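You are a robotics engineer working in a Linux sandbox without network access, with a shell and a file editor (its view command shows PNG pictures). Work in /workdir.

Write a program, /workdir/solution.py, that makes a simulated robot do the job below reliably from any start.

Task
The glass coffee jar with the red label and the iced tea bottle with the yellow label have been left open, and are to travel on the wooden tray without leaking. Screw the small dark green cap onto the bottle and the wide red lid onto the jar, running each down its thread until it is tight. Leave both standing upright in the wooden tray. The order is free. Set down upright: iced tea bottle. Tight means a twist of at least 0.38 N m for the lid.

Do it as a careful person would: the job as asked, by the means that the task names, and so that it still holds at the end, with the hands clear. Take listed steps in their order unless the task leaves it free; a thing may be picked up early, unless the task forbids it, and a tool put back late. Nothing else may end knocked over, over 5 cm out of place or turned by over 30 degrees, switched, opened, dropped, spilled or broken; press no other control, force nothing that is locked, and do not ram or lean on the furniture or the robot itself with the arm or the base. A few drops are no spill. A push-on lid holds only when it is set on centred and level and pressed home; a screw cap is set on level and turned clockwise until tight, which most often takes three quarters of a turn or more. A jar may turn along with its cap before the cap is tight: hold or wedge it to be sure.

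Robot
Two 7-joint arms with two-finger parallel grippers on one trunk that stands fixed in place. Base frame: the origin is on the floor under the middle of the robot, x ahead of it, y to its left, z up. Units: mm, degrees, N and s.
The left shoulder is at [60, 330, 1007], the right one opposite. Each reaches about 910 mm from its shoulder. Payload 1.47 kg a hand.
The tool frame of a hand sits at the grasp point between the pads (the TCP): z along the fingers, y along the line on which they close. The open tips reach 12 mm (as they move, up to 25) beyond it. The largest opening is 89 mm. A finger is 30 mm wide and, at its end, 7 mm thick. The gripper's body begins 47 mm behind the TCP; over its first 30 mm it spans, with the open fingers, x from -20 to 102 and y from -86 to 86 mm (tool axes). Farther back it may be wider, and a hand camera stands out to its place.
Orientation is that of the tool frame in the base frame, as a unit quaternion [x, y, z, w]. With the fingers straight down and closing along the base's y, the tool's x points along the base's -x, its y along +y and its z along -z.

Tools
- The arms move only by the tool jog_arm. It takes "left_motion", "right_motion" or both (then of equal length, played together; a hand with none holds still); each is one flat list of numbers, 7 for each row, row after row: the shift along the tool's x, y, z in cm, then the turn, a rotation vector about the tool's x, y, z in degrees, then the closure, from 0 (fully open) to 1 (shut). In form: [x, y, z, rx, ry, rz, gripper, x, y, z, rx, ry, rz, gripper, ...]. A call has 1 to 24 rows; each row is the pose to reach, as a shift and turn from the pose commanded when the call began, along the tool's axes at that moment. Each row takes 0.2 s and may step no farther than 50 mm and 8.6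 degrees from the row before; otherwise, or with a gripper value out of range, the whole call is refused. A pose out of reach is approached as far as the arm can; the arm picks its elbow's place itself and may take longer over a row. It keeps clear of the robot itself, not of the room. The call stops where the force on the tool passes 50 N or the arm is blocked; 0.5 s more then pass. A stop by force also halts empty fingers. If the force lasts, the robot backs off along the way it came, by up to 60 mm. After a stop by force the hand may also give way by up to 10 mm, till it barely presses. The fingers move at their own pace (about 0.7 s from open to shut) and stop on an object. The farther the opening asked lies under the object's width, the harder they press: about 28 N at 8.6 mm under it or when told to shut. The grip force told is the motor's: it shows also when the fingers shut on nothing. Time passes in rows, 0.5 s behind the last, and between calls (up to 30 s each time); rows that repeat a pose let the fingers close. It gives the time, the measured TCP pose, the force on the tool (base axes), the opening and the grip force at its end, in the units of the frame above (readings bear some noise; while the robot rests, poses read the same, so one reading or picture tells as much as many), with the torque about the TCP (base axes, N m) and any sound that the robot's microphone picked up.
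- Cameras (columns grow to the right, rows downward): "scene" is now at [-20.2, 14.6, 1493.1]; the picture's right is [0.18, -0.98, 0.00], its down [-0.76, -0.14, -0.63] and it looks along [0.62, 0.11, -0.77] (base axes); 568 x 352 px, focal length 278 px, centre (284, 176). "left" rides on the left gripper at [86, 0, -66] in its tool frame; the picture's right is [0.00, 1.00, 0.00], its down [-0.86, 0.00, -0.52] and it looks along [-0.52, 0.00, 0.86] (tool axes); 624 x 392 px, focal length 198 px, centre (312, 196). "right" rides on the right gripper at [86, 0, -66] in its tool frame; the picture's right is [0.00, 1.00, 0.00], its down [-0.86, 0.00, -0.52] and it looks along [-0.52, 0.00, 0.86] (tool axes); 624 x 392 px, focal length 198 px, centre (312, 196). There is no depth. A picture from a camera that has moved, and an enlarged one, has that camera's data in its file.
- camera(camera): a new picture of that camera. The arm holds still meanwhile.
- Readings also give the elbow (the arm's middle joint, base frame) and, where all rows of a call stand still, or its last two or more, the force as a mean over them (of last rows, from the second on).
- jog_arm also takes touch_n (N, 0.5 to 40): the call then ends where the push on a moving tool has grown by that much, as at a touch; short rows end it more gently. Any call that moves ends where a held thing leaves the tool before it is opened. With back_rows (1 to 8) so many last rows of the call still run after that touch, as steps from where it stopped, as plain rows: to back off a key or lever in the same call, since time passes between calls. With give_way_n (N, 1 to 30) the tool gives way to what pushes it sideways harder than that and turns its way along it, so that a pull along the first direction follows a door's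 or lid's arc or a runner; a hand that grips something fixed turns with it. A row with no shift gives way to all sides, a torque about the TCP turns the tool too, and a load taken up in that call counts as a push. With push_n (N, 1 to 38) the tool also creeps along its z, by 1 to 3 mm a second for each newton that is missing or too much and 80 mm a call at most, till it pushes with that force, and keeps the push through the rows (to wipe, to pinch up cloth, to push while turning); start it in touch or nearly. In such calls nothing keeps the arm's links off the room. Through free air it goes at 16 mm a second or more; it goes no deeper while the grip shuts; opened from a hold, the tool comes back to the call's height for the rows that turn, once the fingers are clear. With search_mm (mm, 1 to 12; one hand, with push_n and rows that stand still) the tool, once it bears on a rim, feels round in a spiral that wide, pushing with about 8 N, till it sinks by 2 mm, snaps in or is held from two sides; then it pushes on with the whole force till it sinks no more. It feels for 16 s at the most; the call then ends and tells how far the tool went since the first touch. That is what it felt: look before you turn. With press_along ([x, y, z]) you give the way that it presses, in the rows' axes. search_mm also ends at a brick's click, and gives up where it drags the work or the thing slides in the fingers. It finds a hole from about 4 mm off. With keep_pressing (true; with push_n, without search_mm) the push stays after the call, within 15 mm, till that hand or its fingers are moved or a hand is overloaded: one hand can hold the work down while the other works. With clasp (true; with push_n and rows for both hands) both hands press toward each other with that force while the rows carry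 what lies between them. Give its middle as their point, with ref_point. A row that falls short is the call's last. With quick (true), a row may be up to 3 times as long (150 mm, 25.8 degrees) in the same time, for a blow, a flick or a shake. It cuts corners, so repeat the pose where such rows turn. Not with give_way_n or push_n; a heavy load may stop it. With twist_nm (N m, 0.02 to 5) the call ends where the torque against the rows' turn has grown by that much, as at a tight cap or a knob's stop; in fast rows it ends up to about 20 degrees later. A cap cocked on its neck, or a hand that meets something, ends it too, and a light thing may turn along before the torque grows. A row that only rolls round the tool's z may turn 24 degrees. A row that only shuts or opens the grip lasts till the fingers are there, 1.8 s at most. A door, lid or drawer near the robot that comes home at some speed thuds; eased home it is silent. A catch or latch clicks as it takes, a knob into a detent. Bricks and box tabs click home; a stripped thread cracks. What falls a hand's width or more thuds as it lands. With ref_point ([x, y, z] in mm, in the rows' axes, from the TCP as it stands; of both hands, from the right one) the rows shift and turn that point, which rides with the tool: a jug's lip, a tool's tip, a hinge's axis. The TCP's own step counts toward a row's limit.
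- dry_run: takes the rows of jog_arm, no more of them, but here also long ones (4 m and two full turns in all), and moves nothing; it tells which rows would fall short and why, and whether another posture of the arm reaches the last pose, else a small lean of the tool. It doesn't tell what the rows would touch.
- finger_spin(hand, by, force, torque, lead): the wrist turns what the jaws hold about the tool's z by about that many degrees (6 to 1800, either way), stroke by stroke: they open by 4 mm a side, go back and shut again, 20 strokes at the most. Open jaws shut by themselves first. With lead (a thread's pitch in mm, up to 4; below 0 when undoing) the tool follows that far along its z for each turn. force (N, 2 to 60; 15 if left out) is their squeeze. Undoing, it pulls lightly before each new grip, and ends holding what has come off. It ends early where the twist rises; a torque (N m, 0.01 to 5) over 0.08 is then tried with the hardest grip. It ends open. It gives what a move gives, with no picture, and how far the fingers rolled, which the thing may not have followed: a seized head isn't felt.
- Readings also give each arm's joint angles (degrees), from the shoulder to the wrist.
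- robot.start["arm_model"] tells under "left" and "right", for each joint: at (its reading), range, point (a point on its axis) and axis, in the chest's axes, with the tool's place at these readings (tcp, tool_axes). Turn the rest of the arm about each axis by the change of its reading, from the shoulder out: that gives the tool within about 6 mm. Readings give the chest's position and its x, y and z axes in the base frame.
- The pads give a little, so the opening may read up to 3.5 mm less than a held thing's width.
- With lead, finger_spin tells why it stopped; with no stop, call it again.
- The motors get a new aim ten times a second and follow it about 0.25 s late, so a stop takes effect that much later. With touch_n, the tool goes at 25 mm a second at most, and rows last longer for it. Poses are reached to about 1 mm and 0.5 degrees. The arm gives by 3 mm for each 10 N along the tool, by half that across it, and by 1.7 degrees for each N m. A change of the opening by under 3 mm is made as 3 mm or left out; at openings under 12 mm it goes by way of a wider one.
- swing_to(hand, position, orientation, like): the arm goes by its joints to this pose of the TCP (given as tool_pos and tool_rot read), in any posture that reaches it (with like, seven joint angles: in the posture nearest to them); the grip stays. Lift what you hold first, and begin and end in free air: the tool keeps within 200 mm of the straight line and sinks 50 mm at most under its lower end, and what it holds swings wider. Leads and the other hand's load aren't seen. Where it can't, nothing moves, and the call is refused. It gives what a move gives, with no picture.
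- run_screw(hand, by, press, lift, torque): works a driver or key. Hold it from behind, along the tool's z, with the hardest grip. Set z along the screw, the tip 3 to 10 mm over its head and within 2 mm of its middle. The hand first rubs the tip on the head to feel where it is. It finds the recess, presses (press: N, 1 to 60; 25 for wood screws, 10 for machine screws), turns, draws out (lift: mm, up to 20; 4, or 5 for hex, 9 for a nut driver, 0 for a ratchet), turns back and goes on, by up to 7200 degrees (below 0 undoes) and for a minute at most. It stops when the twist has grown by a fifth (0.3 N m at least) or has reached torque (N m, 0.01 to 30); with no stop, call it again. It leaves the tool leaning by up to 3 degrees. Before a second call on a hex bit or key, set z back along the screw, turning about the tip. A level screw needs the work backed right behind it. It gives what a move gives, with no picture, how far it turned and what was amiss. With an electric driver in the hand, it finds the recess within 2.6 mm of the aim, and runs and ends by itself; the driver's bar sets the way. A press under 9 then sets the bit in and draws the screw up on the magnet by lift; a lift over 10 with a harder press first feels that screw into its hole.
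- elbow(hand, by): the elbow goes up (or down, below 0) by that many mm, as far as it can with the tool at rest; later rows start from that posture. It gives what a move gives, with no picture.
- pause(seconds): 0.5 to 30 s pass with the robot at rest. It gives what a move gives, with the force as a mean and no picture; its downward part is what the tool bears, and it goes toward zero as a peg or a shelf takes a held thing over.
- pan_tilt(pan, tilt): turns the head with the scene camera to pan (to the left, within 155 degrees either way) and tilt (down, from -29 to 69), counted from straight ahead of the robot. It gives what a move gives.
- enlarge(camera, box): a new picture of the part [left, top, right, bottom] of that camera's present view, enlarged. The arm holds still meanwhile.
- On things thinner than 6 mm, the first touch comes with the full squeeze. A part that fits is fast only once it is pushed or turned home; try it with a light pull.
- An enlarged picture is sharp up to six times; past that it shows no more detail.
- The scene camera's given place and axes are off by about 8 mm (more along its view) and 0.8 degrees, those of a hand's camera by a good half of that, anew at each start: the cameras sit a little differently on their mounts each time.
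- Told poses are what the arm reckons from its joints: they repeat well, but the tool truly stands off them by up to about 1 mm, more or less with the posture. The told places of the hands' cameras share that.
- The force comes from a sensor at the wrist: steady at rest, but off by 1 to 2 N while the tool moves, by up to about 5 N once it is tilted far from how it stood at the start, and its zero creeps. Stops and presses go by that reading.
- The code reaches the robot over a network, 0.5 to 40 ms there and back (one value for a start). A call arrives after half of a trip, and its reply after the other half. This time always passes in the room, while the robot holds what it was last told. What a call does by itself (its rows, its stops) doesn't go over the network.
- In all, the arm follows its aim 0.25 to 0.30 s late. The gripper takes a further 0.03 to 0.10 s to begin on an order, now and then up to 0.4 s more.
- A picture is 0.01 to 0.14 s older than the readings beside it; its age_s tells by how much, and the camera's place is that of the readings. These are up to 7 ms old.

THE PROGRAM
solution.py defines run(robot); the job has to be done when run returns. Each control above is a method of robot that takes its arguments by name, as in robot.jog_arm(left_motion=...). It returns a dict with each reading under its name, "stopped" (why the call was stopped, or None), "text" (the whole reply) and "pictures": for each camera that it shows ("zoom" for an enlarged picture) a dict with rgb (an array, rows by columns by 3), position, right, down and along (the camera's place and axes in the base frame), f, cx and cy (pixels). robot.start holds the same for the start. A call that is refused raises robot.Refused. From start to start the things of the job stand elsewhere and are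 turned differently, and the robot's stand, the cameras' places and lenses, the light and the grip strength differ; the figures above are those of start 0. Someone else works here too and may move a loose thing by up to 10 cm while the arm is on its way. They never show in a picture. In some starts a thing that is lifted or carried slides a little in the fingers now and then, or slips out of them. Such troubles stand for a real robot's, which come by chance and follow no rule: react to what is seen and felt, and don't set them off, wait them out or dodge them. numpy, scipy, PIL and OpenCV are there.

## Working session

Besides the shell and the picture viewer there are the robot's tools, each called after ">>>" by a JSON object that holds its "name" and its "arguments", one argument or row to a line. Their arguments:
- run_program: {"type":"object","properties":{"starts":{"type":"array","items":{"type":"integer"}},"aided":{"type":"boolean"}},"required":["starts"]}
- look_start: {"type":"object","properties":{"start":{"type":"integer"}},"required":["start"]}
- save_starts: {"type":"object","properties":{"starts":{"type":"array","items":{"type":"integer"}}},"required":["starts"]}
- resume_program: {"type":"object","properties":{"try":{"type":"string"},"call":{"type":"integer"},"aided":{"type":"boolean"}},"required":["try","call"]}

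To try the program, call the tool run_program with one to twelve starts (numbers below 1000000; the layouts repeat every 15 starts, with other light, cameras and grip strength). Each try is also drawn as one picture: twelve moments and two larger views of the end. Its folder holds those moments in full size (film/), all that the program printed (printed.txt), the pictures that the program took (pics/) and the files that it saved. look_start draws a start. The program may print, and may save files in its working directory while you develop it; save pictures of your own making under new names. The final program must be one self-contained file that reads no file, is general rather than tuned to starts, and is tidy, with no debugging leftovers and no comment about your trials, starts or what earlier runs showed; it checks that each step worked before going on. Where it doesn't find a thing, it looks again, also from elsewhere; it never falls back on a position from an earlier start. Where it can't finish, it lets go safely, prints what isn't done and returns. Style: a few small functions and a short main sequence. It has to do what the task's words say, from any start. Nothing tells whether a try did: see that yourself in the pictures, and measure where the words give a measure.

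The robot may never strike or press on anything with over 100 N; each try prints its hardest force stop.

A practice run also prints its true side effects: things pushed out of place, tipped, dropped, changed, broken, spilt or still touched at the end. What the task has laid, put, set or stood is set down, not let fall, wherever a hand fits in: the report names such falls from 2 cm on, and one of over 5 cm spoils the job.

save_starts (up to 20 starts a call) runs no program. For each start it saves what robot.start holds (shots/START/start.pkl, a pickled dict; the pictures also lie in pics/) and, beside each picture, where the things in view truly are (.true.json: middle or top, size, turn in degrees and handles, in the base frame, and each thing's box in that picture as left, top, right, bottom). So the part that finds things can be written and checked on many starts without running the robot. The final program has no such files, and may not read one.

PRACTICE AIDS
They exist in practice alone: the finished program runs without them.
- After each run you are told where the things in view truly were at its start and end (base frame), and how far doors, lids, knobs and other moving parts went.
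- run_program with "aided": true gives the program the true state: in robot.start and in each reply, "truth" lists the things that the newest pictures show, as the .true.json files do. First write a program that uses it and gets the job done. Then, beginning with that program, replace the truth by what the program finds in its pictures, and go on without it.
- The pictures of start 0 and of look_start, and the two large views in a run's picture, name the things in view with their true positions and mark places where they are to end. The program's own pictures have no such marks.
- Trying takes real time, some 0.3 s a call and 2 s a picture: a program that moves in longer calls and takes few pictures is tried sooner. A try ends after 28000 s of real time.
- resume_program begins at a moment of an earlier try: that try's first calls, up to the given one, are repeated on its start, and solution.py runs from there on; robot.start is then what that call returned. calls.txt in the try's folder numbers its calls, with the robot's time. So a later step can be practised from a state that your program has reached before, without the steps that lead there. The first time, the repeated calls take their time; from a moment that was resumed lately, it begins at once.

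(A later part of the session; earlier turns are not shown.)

View /workdir/runs/032_start157/film.png

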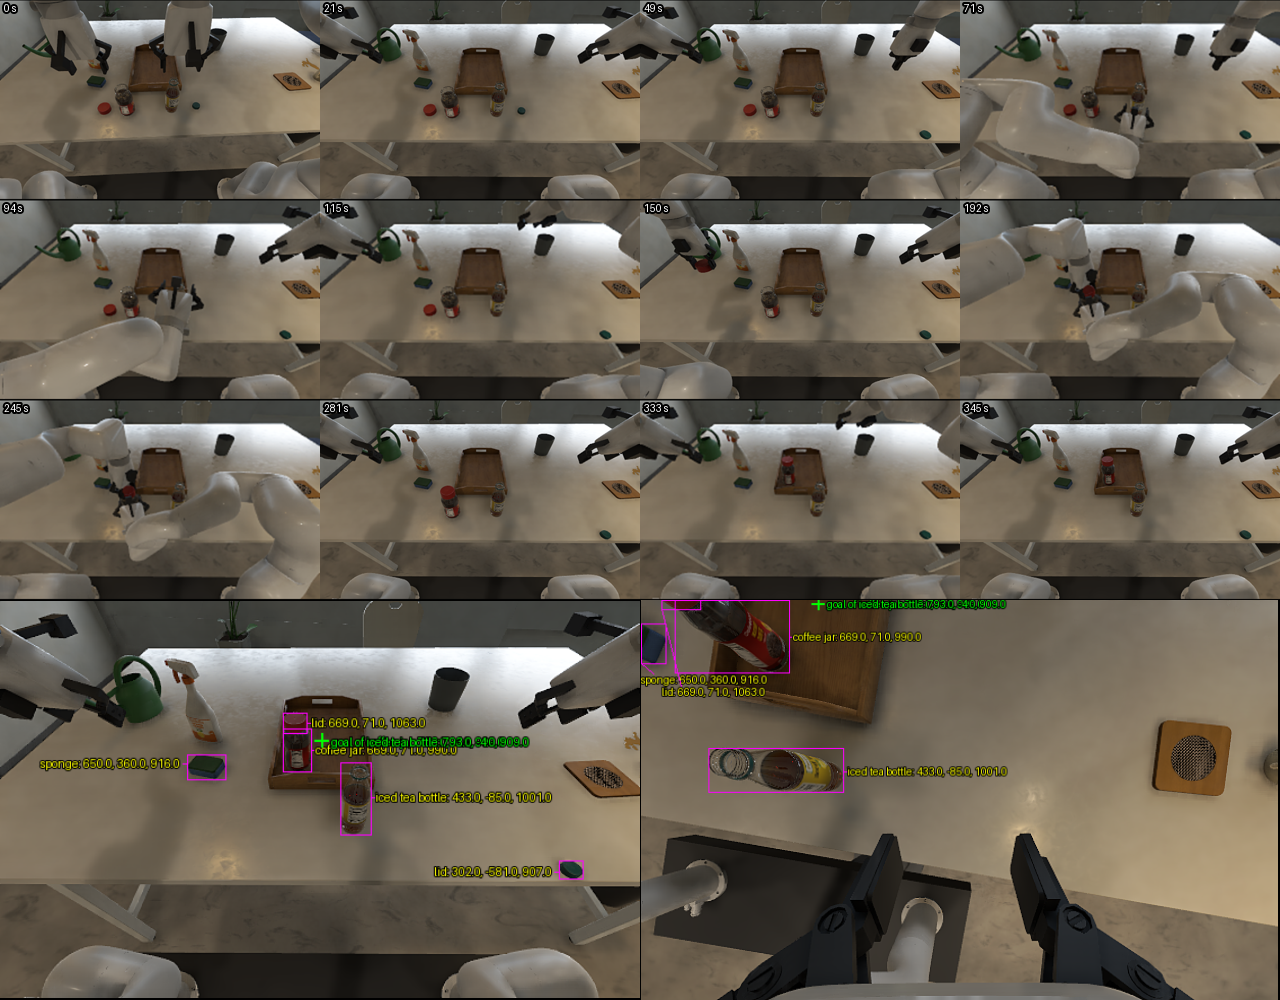

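```bash
cd /workdir; wc -l dev/main.py; sed -n 1,450p dev/main.py
```

```text
886 dev/main.py
"""Screw the caps onto the iced tea bottle and the coffee jar, then stand both in the tray.

One hand holds a vessel from the side while the other sets the cap on and turns it tight.
The closed vessel is then carried to the tray. Units: mm, degrees, N and N m.
"""
from collections import namedtuple
from dataclasses import dataclass

import cv2
import numpy as np
from scipy.spatial.transform import Rotation

UP = np.array([0., 0., 1.])
TABLE = 900.
WORK_AREA = (570, 0), (300, 520, 0)  # middle and half extent
CLEAR = 270.                         # height at which a hand passes above the vessels
HOLD_HEIGHT = 98.
TRAY_SIZE = np.array([460., 310.])
TRAY_FLOOR, TRAY_WALL = 9., 45.
CARRY_HEIGHT = 76.                   # of a carried vessel's foot: just over the tray's handles
OPEN = 89.
ARM_LENGTH, WRIST_OFFSET, HAND_LENGTH = 640., 76., 247.
REACH = 780.                         # from the shoulder, for a hand that carries a vessel
FINGER = (15, 51.8, -7), (15, 51.8, 11), (15, 44.5, 11), (-15, 44.5, 11), (-15, 44.5, -25)
PITCH = 4.
TIGHT = .43                          # the twist asked for, with a margin for the sensor

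# A level hand seen from above, as (ahead, aside, radius) discs round its TCP.
LEVEL_HAND = np.array([(0, 0, 40), (0, 52, 14), (-30, 62, 14), (-60, 74, 14),
                       (-85, 25, 38), (-130, 20, 38), (-180, 10, 45)])

# profile: (height, radius) from the foot up. rings: heights of label edges.
# patches: (colour, from height, to height, share that rules the thing out, share that fits).
# least: the lowest score that counts as seeing it.
Shape = namedtuple('Shape', 'name radius height profile rings patches least')
CAP = Shape('green cap', 20.5, 15., [(0, 19.8), (14, 19.5)], [], [('green', 2, 14, .2, .7)], .2)
LID = Shape('red lid', 33., 26., [(0, 32.6), (24, 31.7)], [], [('red', 2, 24, .3, .8)], .26)
BOTTLE = Shape('iced tea bottle', 33., 207.,
               [(2, 29), (12, 32.8), (115, 32.8), (130, 31), (175, 17.8), (202, 17.3)],
               [52.5, 116.5], [('yellow', 30, 110, 0, .05), ('dark', 110, 125, .1, .4)], .4)
JAR = Shape('coffee jar', 40., 167.,
            [(4, 37.5), (12, 39.7), (42, 39.7), (62, 36), (88, 40), (110, 39.3), (120, 36.5),
             (132, 30.5), (162.5, 29.8)],
            [], [('dark', 70, 115, .5, .9), ('yellow', 30, 110, .2, .05)], .22)
WALL = Shape('tray wall', 5., TRAY_WALL, [], [], [], 0)
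Tray = namedtuple('Tray', 'middle yaw')


class Trouble(Exception):
    """A step did not work."""


class Lost(Trouble):
    """A thing shows in no view."""


def need(condition, complaint):
    if not condition:
        raise Trouble(complaint)


def retry(tries, step, *arguments):
    """Run a step until it works."""
    for _ in range(tries - 1):
        try:
            return step(*arguments)
        except Trouble as trouble:
            print(f'{trouble}; trying again')
    return step(*arguments)


# ---------------------------------------------------------------- geometry

def heading(azimuth):
    return np.array([np.cos(np.radians(azimuth)), np.sin(np.radians(azimuth)), 0.])


def yawed(azimuth):
    """Rows: the directions ahead, left and up of something turned to this azimuth."""
    return np.array([heading(azimuth), heading(azimuth + 90), UP])


def aim(azimuth, tilt):
    """The orientation of a hand that points along the azimuth and dips by tilt, camera on top."""
    ahead = Rotation.from_matrix([[0, 0, 1], [0, -1, 0], [1, 0, 0]])
    return Rotation.from_euler('ZY', [azimuth, tilt], degrees=True) * ahead


def level(point, height):
    """The point at a given height over the table."""
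    return np.array([point[0], point[1], TABLE + height])


def apart(a, b):
    return np.linalg.norm((a - b)[..., :2], axis=-1)


def grid(middles, span, step):
    """Points within the span round each middle."""
    axes = np.meshgrid(*(np.arange(-s, s + step / 2, step) for s in span), indexing='ij')
    return (np.reshape(middles, (-1, 1, 3)) + np.stack(axes, -1).reshape(-1, 3)).reshape(-1, 3)


def spread(corners, count):
    """Evenly spaced points along a polyline."""
    corners = np.array(corners, float)
    run = np.r_[0, np.cumsum(np.linalg.norm(np.diff(corners, axis=0), axis=1))]
    return np.stack([np.interp(np.linspace(0, run[-1], count), run, c) for c in corners.T], -1)


def passing(start, ends, obstacles):
    """For the straight way to each end, the least distance to the side of an obstacle."""
    ways = np.linspace(start, ends, 30)
    return np.min([np.full(len(ends), 200)]
                  + [apart(ways, foot).min(0) - shape.radius for shape, foot in obstacles], 0)


def room(discs, place, azimuth, obstacles):
    """The least gap between obstacles and a hand made of mirrored (ahead, aside, radius) discs."""
    discs = np.r_[discs, np.multiply(discs, (1, -1, 1))]
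    middles = place + discs[:, :2] @ yawed(azimuth)[:2]
    return (passing(middles, middles, obstacles) - discs[:, 2]).min()


def stands_in(tray, place, margin):
    return (abs(yawed(tray.yaw) @ (place - tray.middle))[:2] < TRAY_SIZE / 2 - margin).all()


def walls(tray):
    """The tray's walls as a row of obstacles."""
    corners = [(1, 1), (1, -1), (-1, -1), (-1, 1), (1, 1)] * (TRAY_SIZE / 2 - WALL.radius)
    return [(WALL, tray.middle + point) for point in spread(corners, 100) @ yawed(tray.yaw)[:2]]


# ---------------------------------------------------------------- seeing

class View:
    """A picture, white-balanced on the table, with the camera that took it."""

    def __init__(self, picture, shift=0):
        self.eye = np.array(picture['position']) + shift
        self.axes = np.array([picture['right'], picture['down'], picture['along']])
        self.focal, self.centre = picture['f'], np.array([picture['cx'], picture['cy']]) - .5
        rgb = cv2.GaussianBlur(picture['rgb'].astype(np.float32), (0, 0), .7)
        rgb /= np.median(rgb, (0, 1)) + .01
        r, g, b = np.log(rgb + .08).transpose(2, 0, 1)
        red, blue, light = r - g, b - g, (r + g + b) / 3
        self.image = np.dstack([rgb, 1.5 * red])
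        self.masks = {'green': (red < -.1) & (red + blue < -.06) & (blue > -.18) & (light < 0),
                      'red': red + np.minimum(blue, 0) > .25,
                      'yellow': (blue < -.3) & (red > -.05) & (red < .08 - .15 * blue),
                      'wood': (red > .07) & (red < .45) & (red - blue > .15) & (light < -.15),
                      'dark': (light < -.3) & (blue > -.25)}

    def project(self, points):
        local = (points - self.eye) @ self.axes.T
        return self.centre + self.focal * local[..., :2] / np.maximum(local[..., 2:], 1)

    @staticmethod
    def sample(image, pixels):
        parts = np.array_split(pixels.astype(np.float32), len(pixels) // 30000 + 1)
        return np.concatenate([cv2.remap(image, part, None, cv2.INTER_LINEAR,
                                         borderMode=cv2.BORDER_REPLICATE) for part in parts])

    def shows(self, colour, points):
        return self.sample(self.masks[colour].astype(np.float32), self.project(points))

    def edge(self, lines, reach, calm=0.):
        """How well each line in space lies on an edge; calm asks for a plain outer side."""
        pixels = self.project(lines)
        normal = np.diff(pixels, axis=1)[..., ::-1] * [-1, 1]
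        length = np.linalg.norm(normal, axis=-1) + 1e-9
        middle, out = (pixels[:, 1:] + pixels[:, :-1]) / 2, normal * reach / length[..., None]

        def contrast(near, far):
            a, b = (self.sample(self.image, middle + k * out) for k in (near, far))
            return 1 - .7 / (abs(a - b).sum(-1) + .7)
        score = contrast(-1, 1) - (calm * contrast(3, 5) if calm else 0)
        return (score * length).sum(1) / length.sum(1)


def outlines(view, profile, feet, count=40):
    """Silhouettes of an upright round thing at each foot: near arc, side, far arc, side."""
    height, radius = spread(profile, count).T
    x, y, z = (view.eye - feet).T[..., None]
    side = (radius + np.gradient(radius, height) * (z - height)) / (np.hypot(x, y) + 1e-9)
    side, sweep = np.arccos(side.clip(-1, 1)), np.linspace(-1, 1, count)
    angle = np.arctan2(y, x) + np.hstack(
        [side[:, :1] * sweep, side, np.pi + (np.pi - side[:, -1:]) * sweep, -side[:, ::-1]])
    height, radius = (np.r_[[v[0]] * count, v, [v[-1]] * count, v[::-1]] for v in (height, radius))
    parts = np.broadcast_arrays(radius * np.cos(angle), radius * np.sin(angle), height)
    return feet[:, None] + np.stack(parts, -1)


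def facing(view, feet, half_angle):
    """For each foot, the level unit vectors of an arc round it that faces the camera."""
    x, y, _ = (view.eye - feet).T[..., None]
    angle = np.arctan2(y, x) + np.radians(np.linspace(-half_angle, half_angle, 33))
    return np.stack([np.cos(angle), np.sin(angle), 0 * angle], -1)


def colouring(view, shape, feet):
    """For each foot, from 0 to 1, whether the thing's colours show where they should."""
    k, score = np.arange(40), np.ones(len(feet))
    radius = .8 * shape.radius * np.sqrt(k * .37 % 1)
    for colour, low, high, wrong, right in shape.patches:
        inside = np.c_[radius * np.cos(k * 2.4), radius * np.sin(k * 2.4), np.linspace(low, high, 40)]
        share = view.shows(colour, feet[:, None] + inside).mean(1)
        score *= np.clip((share - wrong) / (right - wrong), 0, 1)
    return score


def likeness(view, shape, feet, reach):
    """For each foot, how well the picture matches the thing's outline and colours."""
    score = view.edge(outlines(view, shape.profile, feet), reach, calm=.7)
    for height in shape.rings:
        ring = feet[:, None] + height * UP + shape.radius * facing(view, feet, 80)
        score += .35 * view.edge(ring, reach)
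    return score * colouring(view, shape, feet)


def find(view, shape, guess, span, avoid=(), doubt=0.):
    """The foot of the thing within the span round the guess, or None if it does not show.

    doubt is the share of the score that a match loses for each mm that it lies off the guess.
    """
    step = 2 * np.linalg.norm(guess - view.eye) / view.focal
    feet = grid(guess, span, step)
    feet = feet[colouring(view, shape, feet) >= .5]
    for _, place in avoid:
        feet = feet[apart(feet, place) > 130]
    if not len(feet):
        return None
    for reach, keep in (2.5, 60), (1.2, 6), (1, 1):
        score = likeness(view, shape, feet, reach) * (1 - doubt * apart(feet, guess))
        best = feet[np.argsort(-score)[:keep]]
        feet, step = grid(best, np.sign(span) * step, step / 3), step / 3
    return best[0] if score.max() > shape.least else None


def confirm(view, shape, foot, within):
    """The thing's exact foot in a closer view, provided that it is still about there."""
    seen = find(view, shape, foot, (120, 120, 0), doubt=.0025)
    need(seen is not None and apart(seen, foot) < within, f'the {shape.name} is not where it was')
    return seen


def upturned(view, cap, foot):
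    """Whether a cap lies open side up: its far inner wall is then much darker than its outside."""
    arc = facing(view, foot, 40)

    def brightness(radius, heights):
        wall = np.array([foot + radius * cap.radius * arc + h * cap.height * UP for h in heights])
        return np.median(view.sample(view.image, view.project(wall))[..., :3], (0, 1)).max() + .02
    return brightness(-.9, (.2, .35, .5)) < .63 * brightness(1, (.3, .5, .7))


def find_tray(view, step=5., band=35.):
    """The tray, from the part of the table that looks wooden at both foot and rim height."""
    x, y = np.meshgrid(np.arange(350, 1250, step), np.arange(-550, 550, step))
    wood = np.minimum(*(view.shows('wood', np.dstack([x, y, np.full_like(x, TABLE + height)]))
                        for height in (0, TRAY_WALL)))
    offsets = np.dstack(np.meshgrid(*[np.arange(-320, 321, step)] * 2))
    tray, best = None, .4
    for yaw in range(0, 180, 3):
        beyond = (abs(offsets @ yawed(yaw)[:2, :2].T) - TRAY_SIZE / 2).max(-1)
        weight = np.select([beyond < -band, beyond < 0, beyond < band], [.2, 1, -1])
        score = cv2.filter2D(wood, -1, weight / weight.clip(0).sum(), borderType=cv2.BORDER_CONSTANT)
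        if score.max() > best:
            at, best = score.argmax(), score.max()
            tray = Tray(level((x.flat[at], y.flat[at]), TRAY_FLOOR), yaw)
    return tray


def camera_shift(view, tcp, orientation):
    """How far a hand's camera is off its told place (tool axes), judged by the open fingers."""
    fingers = [(spread(FINGER, 50) * [1, side, 1])[::side] for side in (1, -1)]
    shift, to_base = np.zeros(3), orientation.as_matrix().T
    for span, step, reach in (18, 1.5, 2.5), (2.4, .4, 1), (.3, .1, 1):
        shifts = grid(shift, [span] * 3, step)
        score = sum(view.edge(tcp + (f - shifts[:, None]) @ to_base, reach) for f in fingers) / 2
        shift = shifts[score.argmax()]
    return shift if score.max() > .45 else None


# ---------------------------------------------------------------- the robot

class Hand:
    """One arm. Its orientation is kept as an unwrapped azimuth and a tilt (see aim)."""

    def __init__(self, robot, name, readings):
        self.robot, self.name, self.readings = robot, name, readings
        self.side = 1 if name == 'left' else -1
        self.shoulder = np.array([60., 330. * self.side, 1007.])
        self.parked = [400, 380 * self.side, 1250], -10 * self.side, 60
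        self.ready = [480, 100 * self.side, 1250], -20 * self.side, 0
        self.azimuth, self.tilt = -180. * self.side, 90.
        self.opening, self.sideways, self.shift = OPEN, False, np.zeros(3)

    def read(self, what):
        return np.array(self.readings[f'{self.name}_{what}'])

    @property
    def place(self):
        return self.read('tool_pos')

    @property
    def orientation(self):
        return Rotation.from_quat(self.read('tool_rot'))

    def bearing(self, point):
        x, y, _ = point - self.shoulder
        return np.degrees(np.arctan2(y, x))

    def holds(self, shape):
        return self.opening == 0 and abs(self.read('finger_gap') - 2 * shape.radius + 1) < 5

    def load(self):
        """The downward force on the hand at rest."""
        self.jog([np.zeros(6)] * 2)
        return -self.read('contact_force')[2]

    def command(self, control, **arguments):
        """Call a control. Returns whether it stopped early at a touch or twist, as asked."""
        try:
            self.readings.update(control(**arguments))
        except self.robot.Refused as refusal:
            raise Trouble(f'{self.name} arm: {refusal}') from None
        x, y, z = self.orientation.as_matrix().T
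        self.azimuth += (np.degrees(np.arctan2(y[0], -y[1])) - self.azimuth + 180) % 360 - 180
        self.tilt = np.degrees(np.arctan2(-z[2], x[2]))
        stopped, asked = self.readings['stopped'], {'touch_n', 'push_n'} & set(arguments)
        need(not stopped or asked and 'left the tool' not in stopped, f'{self.name} arm: {stopped}')
        return bool(stopped)

    def jog(self, rows, **options):
        """Play rows of (shift in mm, turn) in the tool's axes."""
        closure = 1 - self.opening / OPEN
        motion = [float(v) for row in rows for v in (*np.divide(row[:3], 10), *row[3:], closure)]
        return self.command(self.robot.jog_arm, **{f'{self.name}_motion': motion}, **options)

    def move(self, place, azimuth=None, tilt=None, step=40., slack=10., **options):
        """Go straight to a pose. Returns True where touch_n, if given, ended the move."""
        start = np.r_[self.place, self.azimuth, self.tilt]
        goal = np.r_[place, self.azimuth if azimuth is None else azimuth,
                     5 * round(self.tilt / 5) if tilt is None else tilt]
        way = goal - start
        count = int(max(np.linalg.norm(way[:3]) / step, np.linalg.norm(way[3:]) / 6.5)) + 1
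        for poses in np.array_split(np.linspace(start, goal, count + 1)[1:], (count + 23) // 24):
            back = self.orientation.inv()
            if self.jog([np.r_[back.apply(pose[:3] - self.place),
                               (back * aim(*pose[3:])).as_rotvec(degrees=True)]
                         for pose in poses], **options):
                return True
            need(np.linalg.norm(self.place - poses[-1, :3]) < slack, f'the {self.name} arm fell short')
        return False

    def creep(self, place):
        """Go to a place slowly, minding a touch."""
        need(not self.move(place, step=10, touch_n=6), f'the {self.name} hand met something')

    def settle(self, place, azimuth=None):
        """Go to a pose exactly."""
        for _ in range(4):
            self.move(place, azimuth)
            if np.linalg.norm(self.place - place) < .6:
                return

    def lower(self, place):
        """Go down toward a place until something firm stops the hand."""
        for _ in range(5):
            before = self.place[2]
            if not self.move(place, step=3, touch_n=3) or before - self.place[2] < 1:
                return

    def grip(self, opening):
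        self.opening = min(opening, OPEN)
        self.jog([np.zeros(6)])

    def seize(self, shape):
        self.grip(0)
        need(self.holds(shape), f'the fingers missed the {shape.name}')

    def look(self):
        picture = self.robot.camera(camera=self.name)['pictures'][self.name]
        return View(picture, self.orientation.apply(self.shift))

    def calibrate(self):
        for tilt in 60, 45, 30:
            self.move(self.place, tilt=tilt)
            shift = camera_shift(self.look(), self.place, self.orientation)
            if shift is not None:
                self.shift = shift
                return
        raise Trouble(f'the {self.name} camera does not show the fingers')

    def swing(self, place, azimuth, tilt, posture):
        retry(5, lambda: self.command(self.robot.swing_to, hand=self.name, position=place,
                                      orientation=aim(azimuth, tilt).as_quat().tolist(), like=posture))
        self.sideways = tilt == 0

    def turn_sideways(self):
        """Take the posture in which the hand reaches a vessel level."""
        self.swing(*self.ready, [36, -24, 4, 127, -121, 23, 125])

    def over(self, place, height=CLEAR, tilt=90):
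        """The point at a height over a place, or as near to it as a hand reaches pointing down."""
        wrist = TABLE + height + HAND_LENGTH - self.shoulder[2]
        reach = WRIST_OFFSET + np.sqrt(ARM_LENGTH ** 2 - wrist ** 2) if tilt == 90 else np.inf
        beyond = max(apart(place, self.shoulder) - reach, 0)
        return level(place, height) - beyond * heading(self.bearing(place))

    def rise(self, height=CLEAR):
        tilt = min(5 * round(self.tilt / 5), 90)
        if self.place[2] < TABLE + height - 5:
            self.move(self.over(self.place, height, tilt), tilt=tilt, slack=60)

    def park(self):
        """Rise and go to the side, out of the head camera's view and the other arm's way."""
        self.rise()
        self.move(*(self.ready if self.sideways else self.parked))
        self.swing(*self.parked, [20, -35, -10, 100, 0, 70, 0])


@dataclass(eq=False)
class Job:
    vessel: Shape
    cap: Shape
    seat: float            # height of the cap's rim when it is set on
    home: float            # and when it is run down
    twist: float           # to which it is tightened
    top: Hand
    holder: Hand
    origin: tuple = ()     # the pose in which a hand took what it carries
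    way_out: tuple = ()    # the place from which the holder came down
    on_neck: bool = False  # the cap was brought over the neck and may lie there
    capped: bool = False
    tight: bool = False
    stowed: bool = False

    @property
    def opening(self):
        return min(2 * self.cap.radius + 24, OPEN)

    @property
    def grasp_depth(self):
        """The TCP's height over the cap's rim when the fingertips end just above that rim."""
        return np.sqrt(55 ** 2 - (self.cap.radius - 9) ** 2) - 27

    @property
```

```bash
cd /workdir; sed -n 451,900p dev/main.py
```

```text
    def outline(self):
        """The vessel as it now is, without the colours: from near, the glass pales them."""
        profile = self.vessel.profile
        if self.on_neck:
            profile = profile[:-1] + [(self.home + h, r) for h, r in self.cap.profile]
        return self.vessel._replace(profile=profile, patches=[], least=.15)


class Bench:
    """The robot's two hands, its head camera and the two vessels to be dealt with."""

    def __init__(self, robot):
        self.robot, readings = robot, dict(robot.start)
        self.hands = left, right = Hand(robot, 'left', readings), Hand(robot, 'right', readings)
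        self.jobs = (Job(BOTTLE, CAP, seat=194.5, home=191.5, twist=.47, top=right, holder=left),
                     Job(JAR, LID, seat=143.6, home=141., twist=.6, top=left, holder=right))

    def prepare(self):
        self.robot.pan_tilt(pan=0, tilt=48)
        for hand in self.hands:
            hand.move([330, 300 * hand.side, 1270])
            hand.park()
            hand.calibrate()

    def look(self):
        return View(self.robot.camera(camera='scene')['pictures']['scene'])

    def survey(self, name, search):
        """Search the head camera's picture; failing that, look from elsewhere with the hands."""
        found = search(self.look())
        for hand in self.hands:
            if found is None and hand.opening:
                for x, y in (450, 200), (600, 200), (450, 0):
                    if found is None:
                        hand.move([x, y * hand.side, 1280], -20 * hand.side, 45)
                        found = search(hand.look())
                hand.park()
        if found is None:
            raise Lost(f'the {name} is nowhere to be seen')
        return found

    def sight(self, view, job):
        """Where a view shows a vessel, or None. A closed one is told by its cap."""
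        middle, span = WORK_AREA
        if job.capped:
            rim = find(view, job.cap, level(middle, job.home + TRAY_FLOOR / 2), span)
            return None if rim is None else level(rim, 0)
        closed = self.vessels(view, [other for other in self.jobs if other.capped])
        return find(view, job.vessel, level(middle, 0), span, avoid=closed)

    def vessels(self, view, jobs):
        """(shape, place) of those of the vessels that show in a view."""
        found = [(job.vessel, self.sight(view, job)) for job in jobs]
        return [(shape, place) for shape, place in found if place is not None]

    def obstacles(self, but=None):
        return self.vessels(self.look(), [job for job in self.jobs if job is not but])

    def locate_vessel(self, job):
        return self.survey(job.vessel.name, lambda view: self.sight(view, job))

    def locate_cap(self, cap):
        """The foot of a loose cap, with the vessels and the tray as the same view shows them."""
        middle, span = WORK_AREA

        def search(view):
            foot, tray = find(view, cap, level(middle, 0), span), find_tray(view)
            if foot is None or tray is None:
                return None
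            floor = TRAY_FLOOR if stands_in(tray, foot, 5) else 0
            return level(foot, floor), self.vessels(view, self.jobs), tray
        return self.survey(cap.name, search)


# ---------------------------------------------------------------- holding a vessel

def side_azimuth(hand, foot, obstacles):
    """The direction from which to reach a vessel: past the other one, with the elbow still bent."""
    discs = np.vstack([LEVEL_HAND - (back, 0, 0) for back in (0, 50, 100)])

    def merit(slant):
        azimuth = hand.bearing(foot) + hand.side * slant
        overreach = max(apart(foot - 347 * heading(azimuth), hand.shoulder) - 555, 0)
        return min(room(discs, foot, azimuth, obstacles), 18) - .25 * abs(slant - 35) - overreach
    return hand.bearing(foot) + hand.side * max(range(15, 76, 5), key=merit)


def hold_vessel(bench, job):
    """Grip the standing vessel level, with its axis at the TCP. Returns its foot."""
    hand = job.holder
    release_vessel(job)
    foot = bench.locate_vessel(job)
    azimuth = side_azimuth(hand, foot, bench.obstacles(but=job))
    ahead = heading(azimuth)
    hand.grip(OPEN)
    hand.turn_sideways()
    hand.move(level(foot, CLEAR) - 100 * ahead, azimuth, 20)
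    foot = confirm(hand.look(), job.outline, foot, 45)
    job.way_out = level(foot, CLEAR) - 100 * ahead
    hand.move(job.way_out, azimuth, 0)
    for back in 100, 55:
        hand.creep(level(foot, HOLD_HEIGHT) - back * ahead)
        foot = confirm(hand.look(), job.outline, foot, 12)
    hand.settle(level(foot, HOLD_HEIGHT) - 55 * ahead, azimuth)
    hand.creep(level(foot, HOLD_HEIGHT))
    hand.settle(level(foot, HOLD_HEIGHT))
    hand.seize(job.vessel)
    return foot


def release_vessel(job):
    hand = job.holder
    if hand.sideways:
        hand.grip(OPEN)
        if hand.place[2] < TABLE + HOLD_HEIGHT + 30:
            back = min(apart(hand.place, job.way_out), 100)
            hand.move(hand.place - back * heading(hand.azimuth), step=20)
        hand.park()


def make_room(bench, job, cap_foot, obstacles):
    """Slide the vessel away from its cap, which lies too near to it to be picked up."""
    hand, foot = job.holder, hold_vessel(bench, job)

    def merit(shift):
        gap = room(LEVEL_HAND, foot + shift, hand.azimuth, obstacles)
        too_near_the_edge = max(380 - foot[0] - shift[0], 0)
        return apart(foot + shift, cap_foot) + 4 * min(gap, 15) - 3 * too_near_the_edge
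    shift = max((80 * heading(azimuth) for azimuth in range(0, 360, 15)), key=merit)
    job.way_out = job.way_out + shift
    hand.move(hand.place + 4 * UP)
    hand.creep(hand.place + shift)
    hand.lower(level(hand.place, HOLD_HEIGHT - 4))


# ---------------------------------------------------------------- picking up a cap

def approach_cap(job, foot, azimuth):
    """Come down over the lying cap. Returns its exact foot and whether it lies upside down."""
    hand = job.top
    hand.move(hand.over(foot), azimuth, 90)
    foot = confirm(hand.look(), job.cap, foot, 45)
    hand.move(hand.over(foot))
    hand.creep(foot + 70 * UP)
    view = hand.look()
    foot = confirm(view, job.cap, foot, 20)
    return foot, upturned(view, job.cap, foot)


def turn_over(job, foot, azimuth):
    """Right an upturned cap in two quarter turns, standing it on its edge in between."""
    hand, cap = job.top, job.cap
    flat, on_edge, lifted = cap.height / 2, cap.radius, cap.radius + 20

    def grasp(corner, tilt, behind):
        """The cap's middle in the tool's axes when a pad's lowest corner is just off the table."""
        return [corner, 0, job.grasp_depth - 3] + aim(0, tilt).inv().apply([-behind, 0, flat - 2.5])

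    def pose(middle, height, tilt):
        return level(foot, height) - aim(azimuth, tilt).apply(middle), azimuth, tilt

    first, second = grasp(-15, 30, 2), grasp(15, 120, 8)
    hand.move(*pose(first, flat + 45, 30))
    for middle, start, end in (first, flat, on_edge), (second, on_edge, flat):
        job.origin = pose(middle, start, 30)
        hand.move(*pose(middle, start + 8, 30))
        hand.creep(job.origin[0])
        hand.seize(cap)
        hand.move(*pose(middle, lifted, 30))
        hand.move(*pose(middle, lifted, 120))
        hand.lower(pose(middle, end - 3, 120)[0])
        hand.grip(2 * cap.radius + 12)
    hand.move(level(foot, 90), tilt=90)


def take_cap(job, foot, azimuth):
    hand, grasp = job.top, foot + job.grasp_depth * UP
    hand.settle(foot + 60 * UP)
    hand.creep(grasp)
    hand.settle(grasp)
    job.origin = grasp, azimuth, 90
    hand.seize(job.cap)


def right_cap(job, obstacles):
    """Lay the upturned cap in the hand down where there is room, and turn it over."""
    hand, azimuth = job.top, -50 * job.top.side
    spots = grid(level((430, 400 * hand.side), 0), (0, 100, 0), 20)
    merit = 3 * np.minimum(passing(spots, spots, obstacles), 190) - apart(spots, hand.place)
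    spot = spots[merit.argmax()]
    clear = passing(hand.place, spot[None], obstacles)[0] > 60
    hand.rise(job.grasp_depth + 25 if clear else CLEAR)
    hand.move(level(spot, hand.place[2] - TABLE), step=20)
    job.origin = level(spot, job.grasp_depth), azimuth, 90
    put_back(job, hand)
    hand.grip(job.opening)
    hand.rise()
    foot, still_upturned = approach_cap(job, spot, azimuth)
    if still_upturned:
        turn_over(job, foot, azimuth)


def pick_cap(bench, job):
    """Take the cap from above and wait with it at the side."""
    hand, cap = job.top, job.cap
    discs = (0, 20, 36), (0, job.opening / 2 + 30, 12), (60, 0, 10), (95, 0, 18)
    foot, vessels, tray = bench.locate_cap(cap)
    obstacles, straight = vessels + walls(tray), hand.bearing(foot)
    for shape, place in vessels:
        if passing(hand.over(foot), foot[None], [(shape, place)])[0] < 45:
            if shape is job.vessel:
                make_room(bench, job, foot, [o for o in obstacles if o[0] is not shape])
            raise Trouble(f'the {cap.name} lay against the {shape.name}')
    azimuth = max(straight + np.arange(-150, 151, 10),
                  key=lambda a: min(room(discs, foot, a, obstacles), 45) - .03 * abs(a - straight))
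    hand.grip(job.opening)
    foot, wrong_way_up = approach_cap(job, foot, azimuth)
    take_cap(job, foot, azimuth)
    if wrong_way_up:
        right_cap(job, obstacles)
        raise Trouble(f'the {cap.name} lay upside down')
    hand.rise()
    hand.move([480, 400 * hand.side, TABLE + CLEAR], 0)


# ---------------------------------------------------------------- screwing it on

def bring_cap(job, azimuth):
    """Hold the cap at the neck. Returns the way from the TCP to the middle of its rim."""
    hand, cap, neck = job.top, job.cap, job.holder.place
    job.on_neck = True
    hand.move(hand.over(neck), azimuth, 90)
    if hand.holds(cap):
        rim = find(hand.look(), cap, hand.place - job.grasp_depth * UP, (12, 12, 12))
        need(rim is not None, f'the {cap.name} sits badly in the fingers')
        offset = rim - hand.place
        hand.settle(level(neck, job.vessel.height + 4) - offset)
        return offset
    hand.grip(job.opening)
    rim = find(hand.look(), cap, level(neck, job.seat + 8), (15, 15, 15))
    job.on_neck = rim is not None
    need(job.on_neck, f'the {cap.name} is not on the {job.vessel.name}')
    hand.creep(rim + job.grasp_depth * UP)
    hand.seize(cap)
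    return -job.grasp_depth * UP


def seat_cap(job, offset):
    """Lower the cap over the neck, feeling for it if need be. Returns the middle of its rim."""
    hand, seat = job.top, level(job.holder.place, job.seat) - offset
    hand.lower(seat - 6 * UP)
    for width in 5, 9:
        if hand.place[2] > seat[2] + 4:
            hand.jog([np.zeros(6)] * 2, push_n=8, search_mm=width)
    need(hand.holds(job.cap) and abs(hand.place[2] - seat[2]) < 4.5, f'the {job.cap.name} does not seat')
    return hand.place + offset


def regrip(job, rim, azimuth):
    """Take a new grip on the seated cap. Returns the twist that the empty hand reads."""
    hand = job.top
    hand.grip(2 * job.cap.radius + 12)
    hand.settle(rim + job.grasp_depth * UP, azimuth)
    zero = hand.read('wrist_torque')[2]
    hand.seize(job.cap)
    return zero


def run_down(job, rim, azimuth):
    """Turn the cap clockwise in brisk strokes until it drags. Returns where its rim then is."""
    for _ in range(8):
        regrip(job, rim, azimuth)
        drags = job.top.jog([(0, 0, 0, 0, 0, a) for a in range(4, 81, 4)], push_n=5, twist_nm=.15)
        rim = level(rim, max(rim[2] - TABLE - PITCH * (azimuth - job.top.azimuth) / 360, job.home))
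        if drags:
            return rim
    raise Trouble(f'the {job.cap.name} turns without catching')


def tighten(job, rim, azimuth, step=1.):
    """Turn on in small steps, reading the twist at rest. Returns whether the cap got tight."""
    for _ in range(4):
        zero, twist = regrip(job, rim, azimuth), 0
        while twist < job.twist and azimuth - job.top.azimuth < 70:
            job.top.jog([(0, 0, PITCH * step / 360, 0, 0, step)] * 3)
            twist = max(twist, job.top.read('wrist_torque')[2] - zero)
        if twist > TIGHT:
            return True
    return False


def close(bench, job):
    """Screw the cap on. The hands keep their hold."""
    if not job.on_neck:
        pick_cap(bench, job)
    retry(3, hold_vessel, bench, job)
    azimuth = job.holder.azimuth + 40
    rim = seat_cap(job, retry(2, bring_cap, job, azimuth))
    job.tight = tighten(job, run_down(job, rim, azimuth), azimuth)


# ---------------------------------------------------------------- into the tray

def tray_spot(tray, hand, start, obstacles):
    """A place on the tray's floor toward the hand's own side, clear of the walls and obstacles."""
    spots = tray.middle + grid((0, 0, 0), (130, 70, 0), 10) @ yawed(tray.yaw)
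    reach = apart(spots, hand.shoulder)
    merit = (np.interp(passing(hand.shoulder, spots, obstacles), (0, 85, 115), (-2000, -100, 0))
             + 3 * np.minimum(passing(start, spots, obstacles), 70)
             + .4 * hand.side * spots[:, 1] - reach - 5 * np.maximum(reach - REACH, 0))
    return spots[merit.argmax()]


def stow(job, hand, pose, foot, tray, others):
    """Take the held vessel to a free spot of the tray and lower it until it stands.

    pose gives the hand's pose for a place of the vessel's foot.
    """
    spot = tray_spot(tray, hand, foot, others)
    clear = passing(foot, spot[None], others)[0] > job.vessel.radius + 20
    height = CARRY_HEIGHT if clear else others[0][0].height + TRAY_FLOOR + 20
    for place in foot, spot:
        hand.move(*pose(level(place, height)), step=25)
    hand.lower(pose(spot)[0] - 12 * UP)
    need(hand.place[2] < pose(spot)[0][2] + 15, f'the {job.vessel.name} does not stand in the tray')


def carry_by_cap(bench, job, rough, tray):
    """Carry the closed vessel with a slanting hand, whose arm passes above the other vessel."""
    hand, rim, others = job.top, job.home * UP, bench.obstacles(but=job)

    def pose(foot):
        azimuth = hand.bearing(foot)
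        return foot + rim + (job.cap.height / 2 + 4) * UP - 4 * heading(azimuth), azimuth, 45
    hand.grip(job.opening)
    foot = rough
    for above, within in (110, 45), (50, 10):
        hand.move(*pose(foot + above * UP - 50 * heading(hand.bearing(foot))))
        foot = confirm(hand.look(), job.cap, foot + rim, within) - rim
    job.origin = pose(foot)
    hand.creep(job.origin[0])
    empty = hand.load()
    hand.seize(job.cap)
    hand.move(*pose(level(foot, CARRY_HEIGHT)), step=25)
    job.capped = hand.load() - empty > 2
    need(job.capped, f'the {job.vessel.name} did not come along')
    tray = find_tray(hand.look()) or tray
    stow(job, hand, pose, foot, tray, [(shape, place + foot - rough) for shape, place in others])
    hand.grip(job.opening)
    hand.move(hand.place + 60 * UP - 40 * heading(hand.azimuth), step=20)


def carry_by_body(bench, job, rough, tray):
    """Carry the closed vessel with a level hand, whose fingers keep it upright if it slips."""
    hand, others = job.holder, bench.obstacles(but=job)
    foot = hold_vessel(bench, job)
    job.origin = hand.place, hand.azimuth, 0
    tray, error = find_tray(bench.look()) or tray, foot - rough
    others = [(shape, place + error) for shape, place in others]

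    def pose(place):
        return place + HOLD_HEIGHT * UP, side_azimuth(hand, place, others), 0
    stow(job, hand, pose, foot, tray._replace(middle=tray.middle + error), others)
    release_vessel(job)


# ---------------------------------------------------------------- the job

def put_back(job, hand):
    """Return what the hand carries to where it came from."""
    place, azimuth, tilt = job.origin
    hand.move(hand.over(place, hand.place[2] - TABLE, tilt), azimuth, tilt, step=25)
    hand.lower(place - 10 * UP)


def clear_up(job):
    """Let go safely and park both hands. A light pull first tells whether the cap is fast."""
    top, holder = job.top, job.holder
    if holder.holds(job.vessel) and holder.place[2] > TABLE + HOLD_HEIGHT + 7:
        holder.rise(HOLD_HEIGHT + CARRY_HEIGHT)
        put_back(job, holder)
    if top.holds(job.cap) and holder.holds(job.vessel):
        job.capped = top.move(top.place + 24 * UP, step=2, touch_n=4)
        if job.capped:
            top.grip(job.opening)
    if top.holds(job.cap):
        top.rise(CLEAR + 20)
        if holder.sideways:
            top.park()
            job.on_neck = False
            release_vessel(job)
        put_back(job, top)
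    top.grip(job.opening)
    top.rise(CLEAR + 20)
    top.park()
    release_vessel(job)


def next_step(bench, job):
    """Close the vessel, or carry it, or see that it already stands in the tray."""
    if not (job.capped and job.tight):
        return close(bench, job)
    foot, tray = bench.locate_vessel(job), bench.survey('tray', find_tray)
    job.stowed = stands_in(tray, foot, 10)
    if not job.stowed:
        last = all(other.stowed for other in bench.jobs if other is not job)
        (carry_by_body if last else carry_by_cap)(bench, job, foot, tray)


def finish(bench, job):
    job.stowed = False
    for _ in range(16):
        try:
            next_step(bench, job)
        except Lost as lost:
            print(lost)
            return
        except Trouble as trouble:
            print(f'{job.vessel.name}: {trouble}')
        finally:
            retry(3, clear_up, job)
        if job.stowed:
            return


def run(robot):
    bench = Bench(robot)
    try:
        bench.prepare()
        for job in bench.jobs * 2:  # the second round looks whether the first one's work holds
            finish(bench, job)
    except Trouble as trouble:
        print(trouble)
    for job in bench.jobs:
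        print(f'{job.vessel.name}:', 'tight,' if job.capped and job.tight else 'NOT closed tight,',
              'in the tray' if job.stowed else 'NOT in the tray')
```

```bash
cd /workdir; ls runs | tail -8; ls runs/032_start157 | head -30; grep -n "left the tool\|nowhere\|NOT" runs/032_start157/printed.txt | head; cat dev/ed.py; cat dev/wrap.py; cat dev/x_place.py; ls runs/032_start157/pics | tail -12
```

```text
031_start146
031_start148
032_start151
032_start154
032_start157
032_start160
032_start163
032_start164
calls.txt
d001_calibrate.pkl
d002_calibrate.pkl
d003_survey.pkl
d004_approach_cap.pkl
d005_approach_cap.pkl
d006_survey.pkl
d007_obstacles.pkl
d008_survey.pkl
d009_obstacles.pkl
d010_hold_vessel.pkl
d011_hold_vessel.pkl
d012_hold_vessel.pkl
d013_bring_cap.pkl
d014_bring_cap.pkl
d015_survey.pkl
d016_survey.pkl
d017_survey.pkl
d018_survey.pkl
d019_survey.pkl
d020_survey.pkl
d021_survey.pkl
d022_survey.pkl
d023_approach_cap.pkl
d024_approach_cap.pkl
d025_survey.pkl
d026_obstacles.pkl
d027_hold_vessel.pkl
d028_hold_vessel.pkl
d029_hold_vessel.pkl
1:left arm: stopped in row 1 (right hand): the held thing left the tool; the commanded pose is now the measured one; trying again
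4:the green cap is nowhere to be seen
5:the green cap is nowhere to be seen
6:iced tea bottle: NOT closed tight, NOT in the tray
class Ed:
    def __init__(s,p='dev/main.py'): s.p=p; s.s=open(p).read()
    def __call__(s,a,b):
        assert s.s.count(a)==1,(s.s.count(a),a)
        s.s=s.s.replace(a,b)
    def between(s,a,b,new):
        i=s.s.index(a); j=s.s.index(b,i); s.s=s.s[:i]+new+s.s[j:]
    def save(s):
        open(s.p,'w').write(s.s)
        open('solution.py','w').write(open('dev/main.py').read()+open('dev/wrap.py').read())


# ======================= DEV ONLY =======================
import pickle as _pk, sys as _sys
_N = [0]; _T = {}
np.set_printoptions(precision=1, suppress=True, linewidth=200)
def _log(*a): open('log.txt', 'a').write(' '.join(map(str, a)) + '\n')
class _Robot:
    def __init__(s, r): s.r = r; s.start = r.start; s.Refused = r.Refused; s.n = 0
    def __getattr__(s, name):
        def call(**k):
            s.n += 1
            try: r = getattr(s.r, name)(**k)
            except s.r.Refused as e: _log('!! refused', name, e); raise
            if name == 'camera':
                _N[0] += 1
                tag = _sys._getframe(2).f_code.co_name
                _pk.dump(dict(pic=r['pictures'][k['camera']], cam=k['camera'], reply={a: b for a, b in r.items() if a != 'pictures'}), open(f'd{_N[0]:03d}_{tag}.pkl', 'wb'))
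                _log(f'#{s.n} picture d{_N[0]:03d}', k['camera'], tag)
            else:
                extra = [l[:150] for l in r['text'].split('\n') if l.split(':')[0] not in r and 'allow' not in l]
                h = 'left' if 'left_motion' in k or k.get('hand') == 'left' else 'right'
                o = {a: b for a, b in k.items() if not a.endswith('motion') and a not in ('position', 'orientation', 'like')}
                _log(f'#{s.n} t={r["time"]}', name[:3], h[0], len(k.get(h + '_motion', [])) // 7, o or '', np.array(r[h + '_tool_pos']), 'F', np.array(r[h + '_contact_force']), 'T', r[h + '_wrist_torque'][2], 'gap', r[h + '_finger_gap'], r[h + '_finger_force'], extra or '', 'q', [round(v) for v in r[h + '_joint angles']], 'STOP' if r['stopped'] else '')
            return r
        return call
_find = find
def find(view, shape, guess, span, avoid=(), doubt=0.):
    foot = _find(view, shape._replace(least=-1), guess, span, avoid, doubt)
    q = 0 if foot is None else float(likeness(view, shape, foot[None], 1)[0]) * (1 - doubt * apart(foot, guess))
    _log('   FIND', shape.name, foot, 'q=%.2f' % q, '' if q > shape.least else 'REJECTED', '' if foot is None or span[0] > 200 else f'shift {foot - guess}')
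    return foot if q > shape.least else None
_find_tray = find_tray
def find_tray(view):
    tray = _find_tray(view); _log('   TRAY', tray and (tray.middle, tray.yaw)); return tray
def _traced(fn):
    def g(*a, **k):
        _log('>>', fn.__name__)
        try: return fn(*a, **k)
        except Exception as e: _log('!!', fn.__name__, repr(e)); raise
    g.__name__ = fn.__name__
    return g
for _n in 'right_cap turn_over pick_cap hold_vessel bring_cap seat_cap run_down tighten carry_by_cap carry_by_body stow make_room put_back clear_up'.split(): globals()[_n] = _traced(globals()[_n])
_run = run
def run(robot): _run(_Robot(robot))

# DEV: rearrange things first, then run the program proper with a wrong first sighting of each thing
_PLACES = {549: ((640, -330), (640, 190)), 520: ((620, -180), (660, 200)), 407: ((700, -200), (640, 80)), 431: ((520, 70), (480, -20)), 463: ((380, 30), (600, 20)), 557: ((340, -520), (560, 520))}
def run(robot):
    robot = _Robot(robot)
    bench = Bench(robot); bench.prepare()
    b = find(bench.look(), BOTTLE, level(WORK_AREA[0], 0), WORK_AREA[1])
    key = min(_KEYS, key=lambda k: apart(b, np.array(_KEYS[k])))
    for job, p in zip(bench.jobs, _PLACES[key]):
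        retry(2, pick_cap, bench, job)
        job.origin = level(p, job.grasp_depth), job.top.bearing(level(p, 0)), 90
        put_back(job); clear_up(job)
    rng, done = np.random.default_rng(key), set()
    survey = Bench.survey
    def fooled(self, name, search):
        found = survey(self, name, search)
        tag = name, [j.capped for j in self.jobs if j.vessel.name == name] == [True]
        if tag in done or name in ('green cap', 'red lid'): return found
        done.add(tag); d = 95 * heading(rng.uniform(0, 360)); _log('!! fooled', name, d)
        return found._replace(middle=found.middle + d) if name == 'tray' else found + d
    Bench.survey = fooled
    for job in bench.jobs * 2: finish(bench, job)
    print([(j.capped, j.tight, j.stowed) for j in bench.jobs])
_KEYS = {549: (549, -119, 0), 520: (520, -113, 0), 407: (407, -137, 0), 431: (431, -19, 0), 463: (463, -23, 0), 557: (557, -110, 0)}
249_left.json
249_left.png
253_right.json
253_right.png
256_right.json
256_right.png
258_right.json
258_right.png
264_scene.json
264_scene.png
265_scene.json
265_scene.png
```

```bash
cd /workdir; cat dev/slips.py | head -40; cat dev/falls.py | head -40; ls shots | tr '\n' ' '
```

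```text
import sys,glob,re,os
for r in sorted(sum((glob.glob(f'/workdir/runs/{p}*') for p in sys.argv[1:]),[])):
    if not os.path.exists(r+'/log.txt'): continue
    L=open(r+'/log.txt').read().split('\n'); out=[]; sec=None; prev=None; t0=None; slip=False
    for i,l in enumerate(L):
        if l.startswith('>>'): sec=l.split()[1]
        m=re.match(r'#(\d+) t=([\d.]+) jog (.) (\d+) .*?\[ *([-\d.]+) +([-\d.]+) +([-\d.]+) *\] F .* gap ([\d.]+) ([\d.]+)',l)
        if m:
            cur=m
            if 'left the tool' in L[i+1]:
                row=re.search(r'row (\d+)',L[i+1]); slip=True
                out.append(f'OUT {sec} {m[3]} t={m[2]} row {row and row[1]}/{m[4]} z={float(m[7])-900:.0f}')
        if 'FIND' in l and 'bring_cap' in L[i-1] and 'shift' in l:
            s=[float(v) for v in re.search(r'shift \[(.*)\]',l)[1].split()]
            if max(map(abs,s))>2.5: out.append(f'slid {l.split()[1]} {s}'); slip=True
            else: out.append('ok-'+l.split()[1][0])
    if slip: print(os.path.basename(r),'; '.join(out))
import re,glob,sys,os,numpy as np
for r in sorted(sum((glob.glob(f'/workdir/runs/{p}*') for p in sys.argv[1:]),[])):
    if not os.path.exists(r+'/log.txt'): continue
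    L=open(r+'/log.txt').read().split('\n'); out=[]; pend=None; sec=None
    for i,l in enumerate(L[:-1]):
        if l.startswith('>>'): sec=l.split()[1]
        m=re.match(r'#(\d+) t=([\d.]+) jog (.) (\d+) .*?\[ *([-\d.]+) +([-\d.]+) +([-\d.]+) *\] F .* gap ([\d.]+) ([\d.]+)',l)
        if m and 'left the tool' in L[i+1]:
            if pend: out.append(f'{psec} {pend}->?')
            pend=[round(float(m[k])) for k in (5,6,7)]; side=330 if m[3]=='l' else -330; psec=sec
        m=re.search(r'FIND (red lid|green cap) \[ *([-\d.]+) +([-\d.]+) +900\. ',l)
        if m and pend and 'REJ' not in l:
            x,y=float(m[2]),float(m[3]); out.append(f'{psec[:5]} {m[1][0]} z{pend[2]-900} ({x:.0f},{y:.0f}) off {np.hypot(x-pend[0],y-pend[1]):.0f} reach {np.hypot(x-60,y-side):.0f}'); pend=None
    if pend: out.append(f'{psec} {pend}->?')
    if out: print(os.path.basename(r)[4:],'; '.join(out))
0 1 10 11 12 13 14 15 16 17 18 19 2 3 4 5 6 7 8 9 
```

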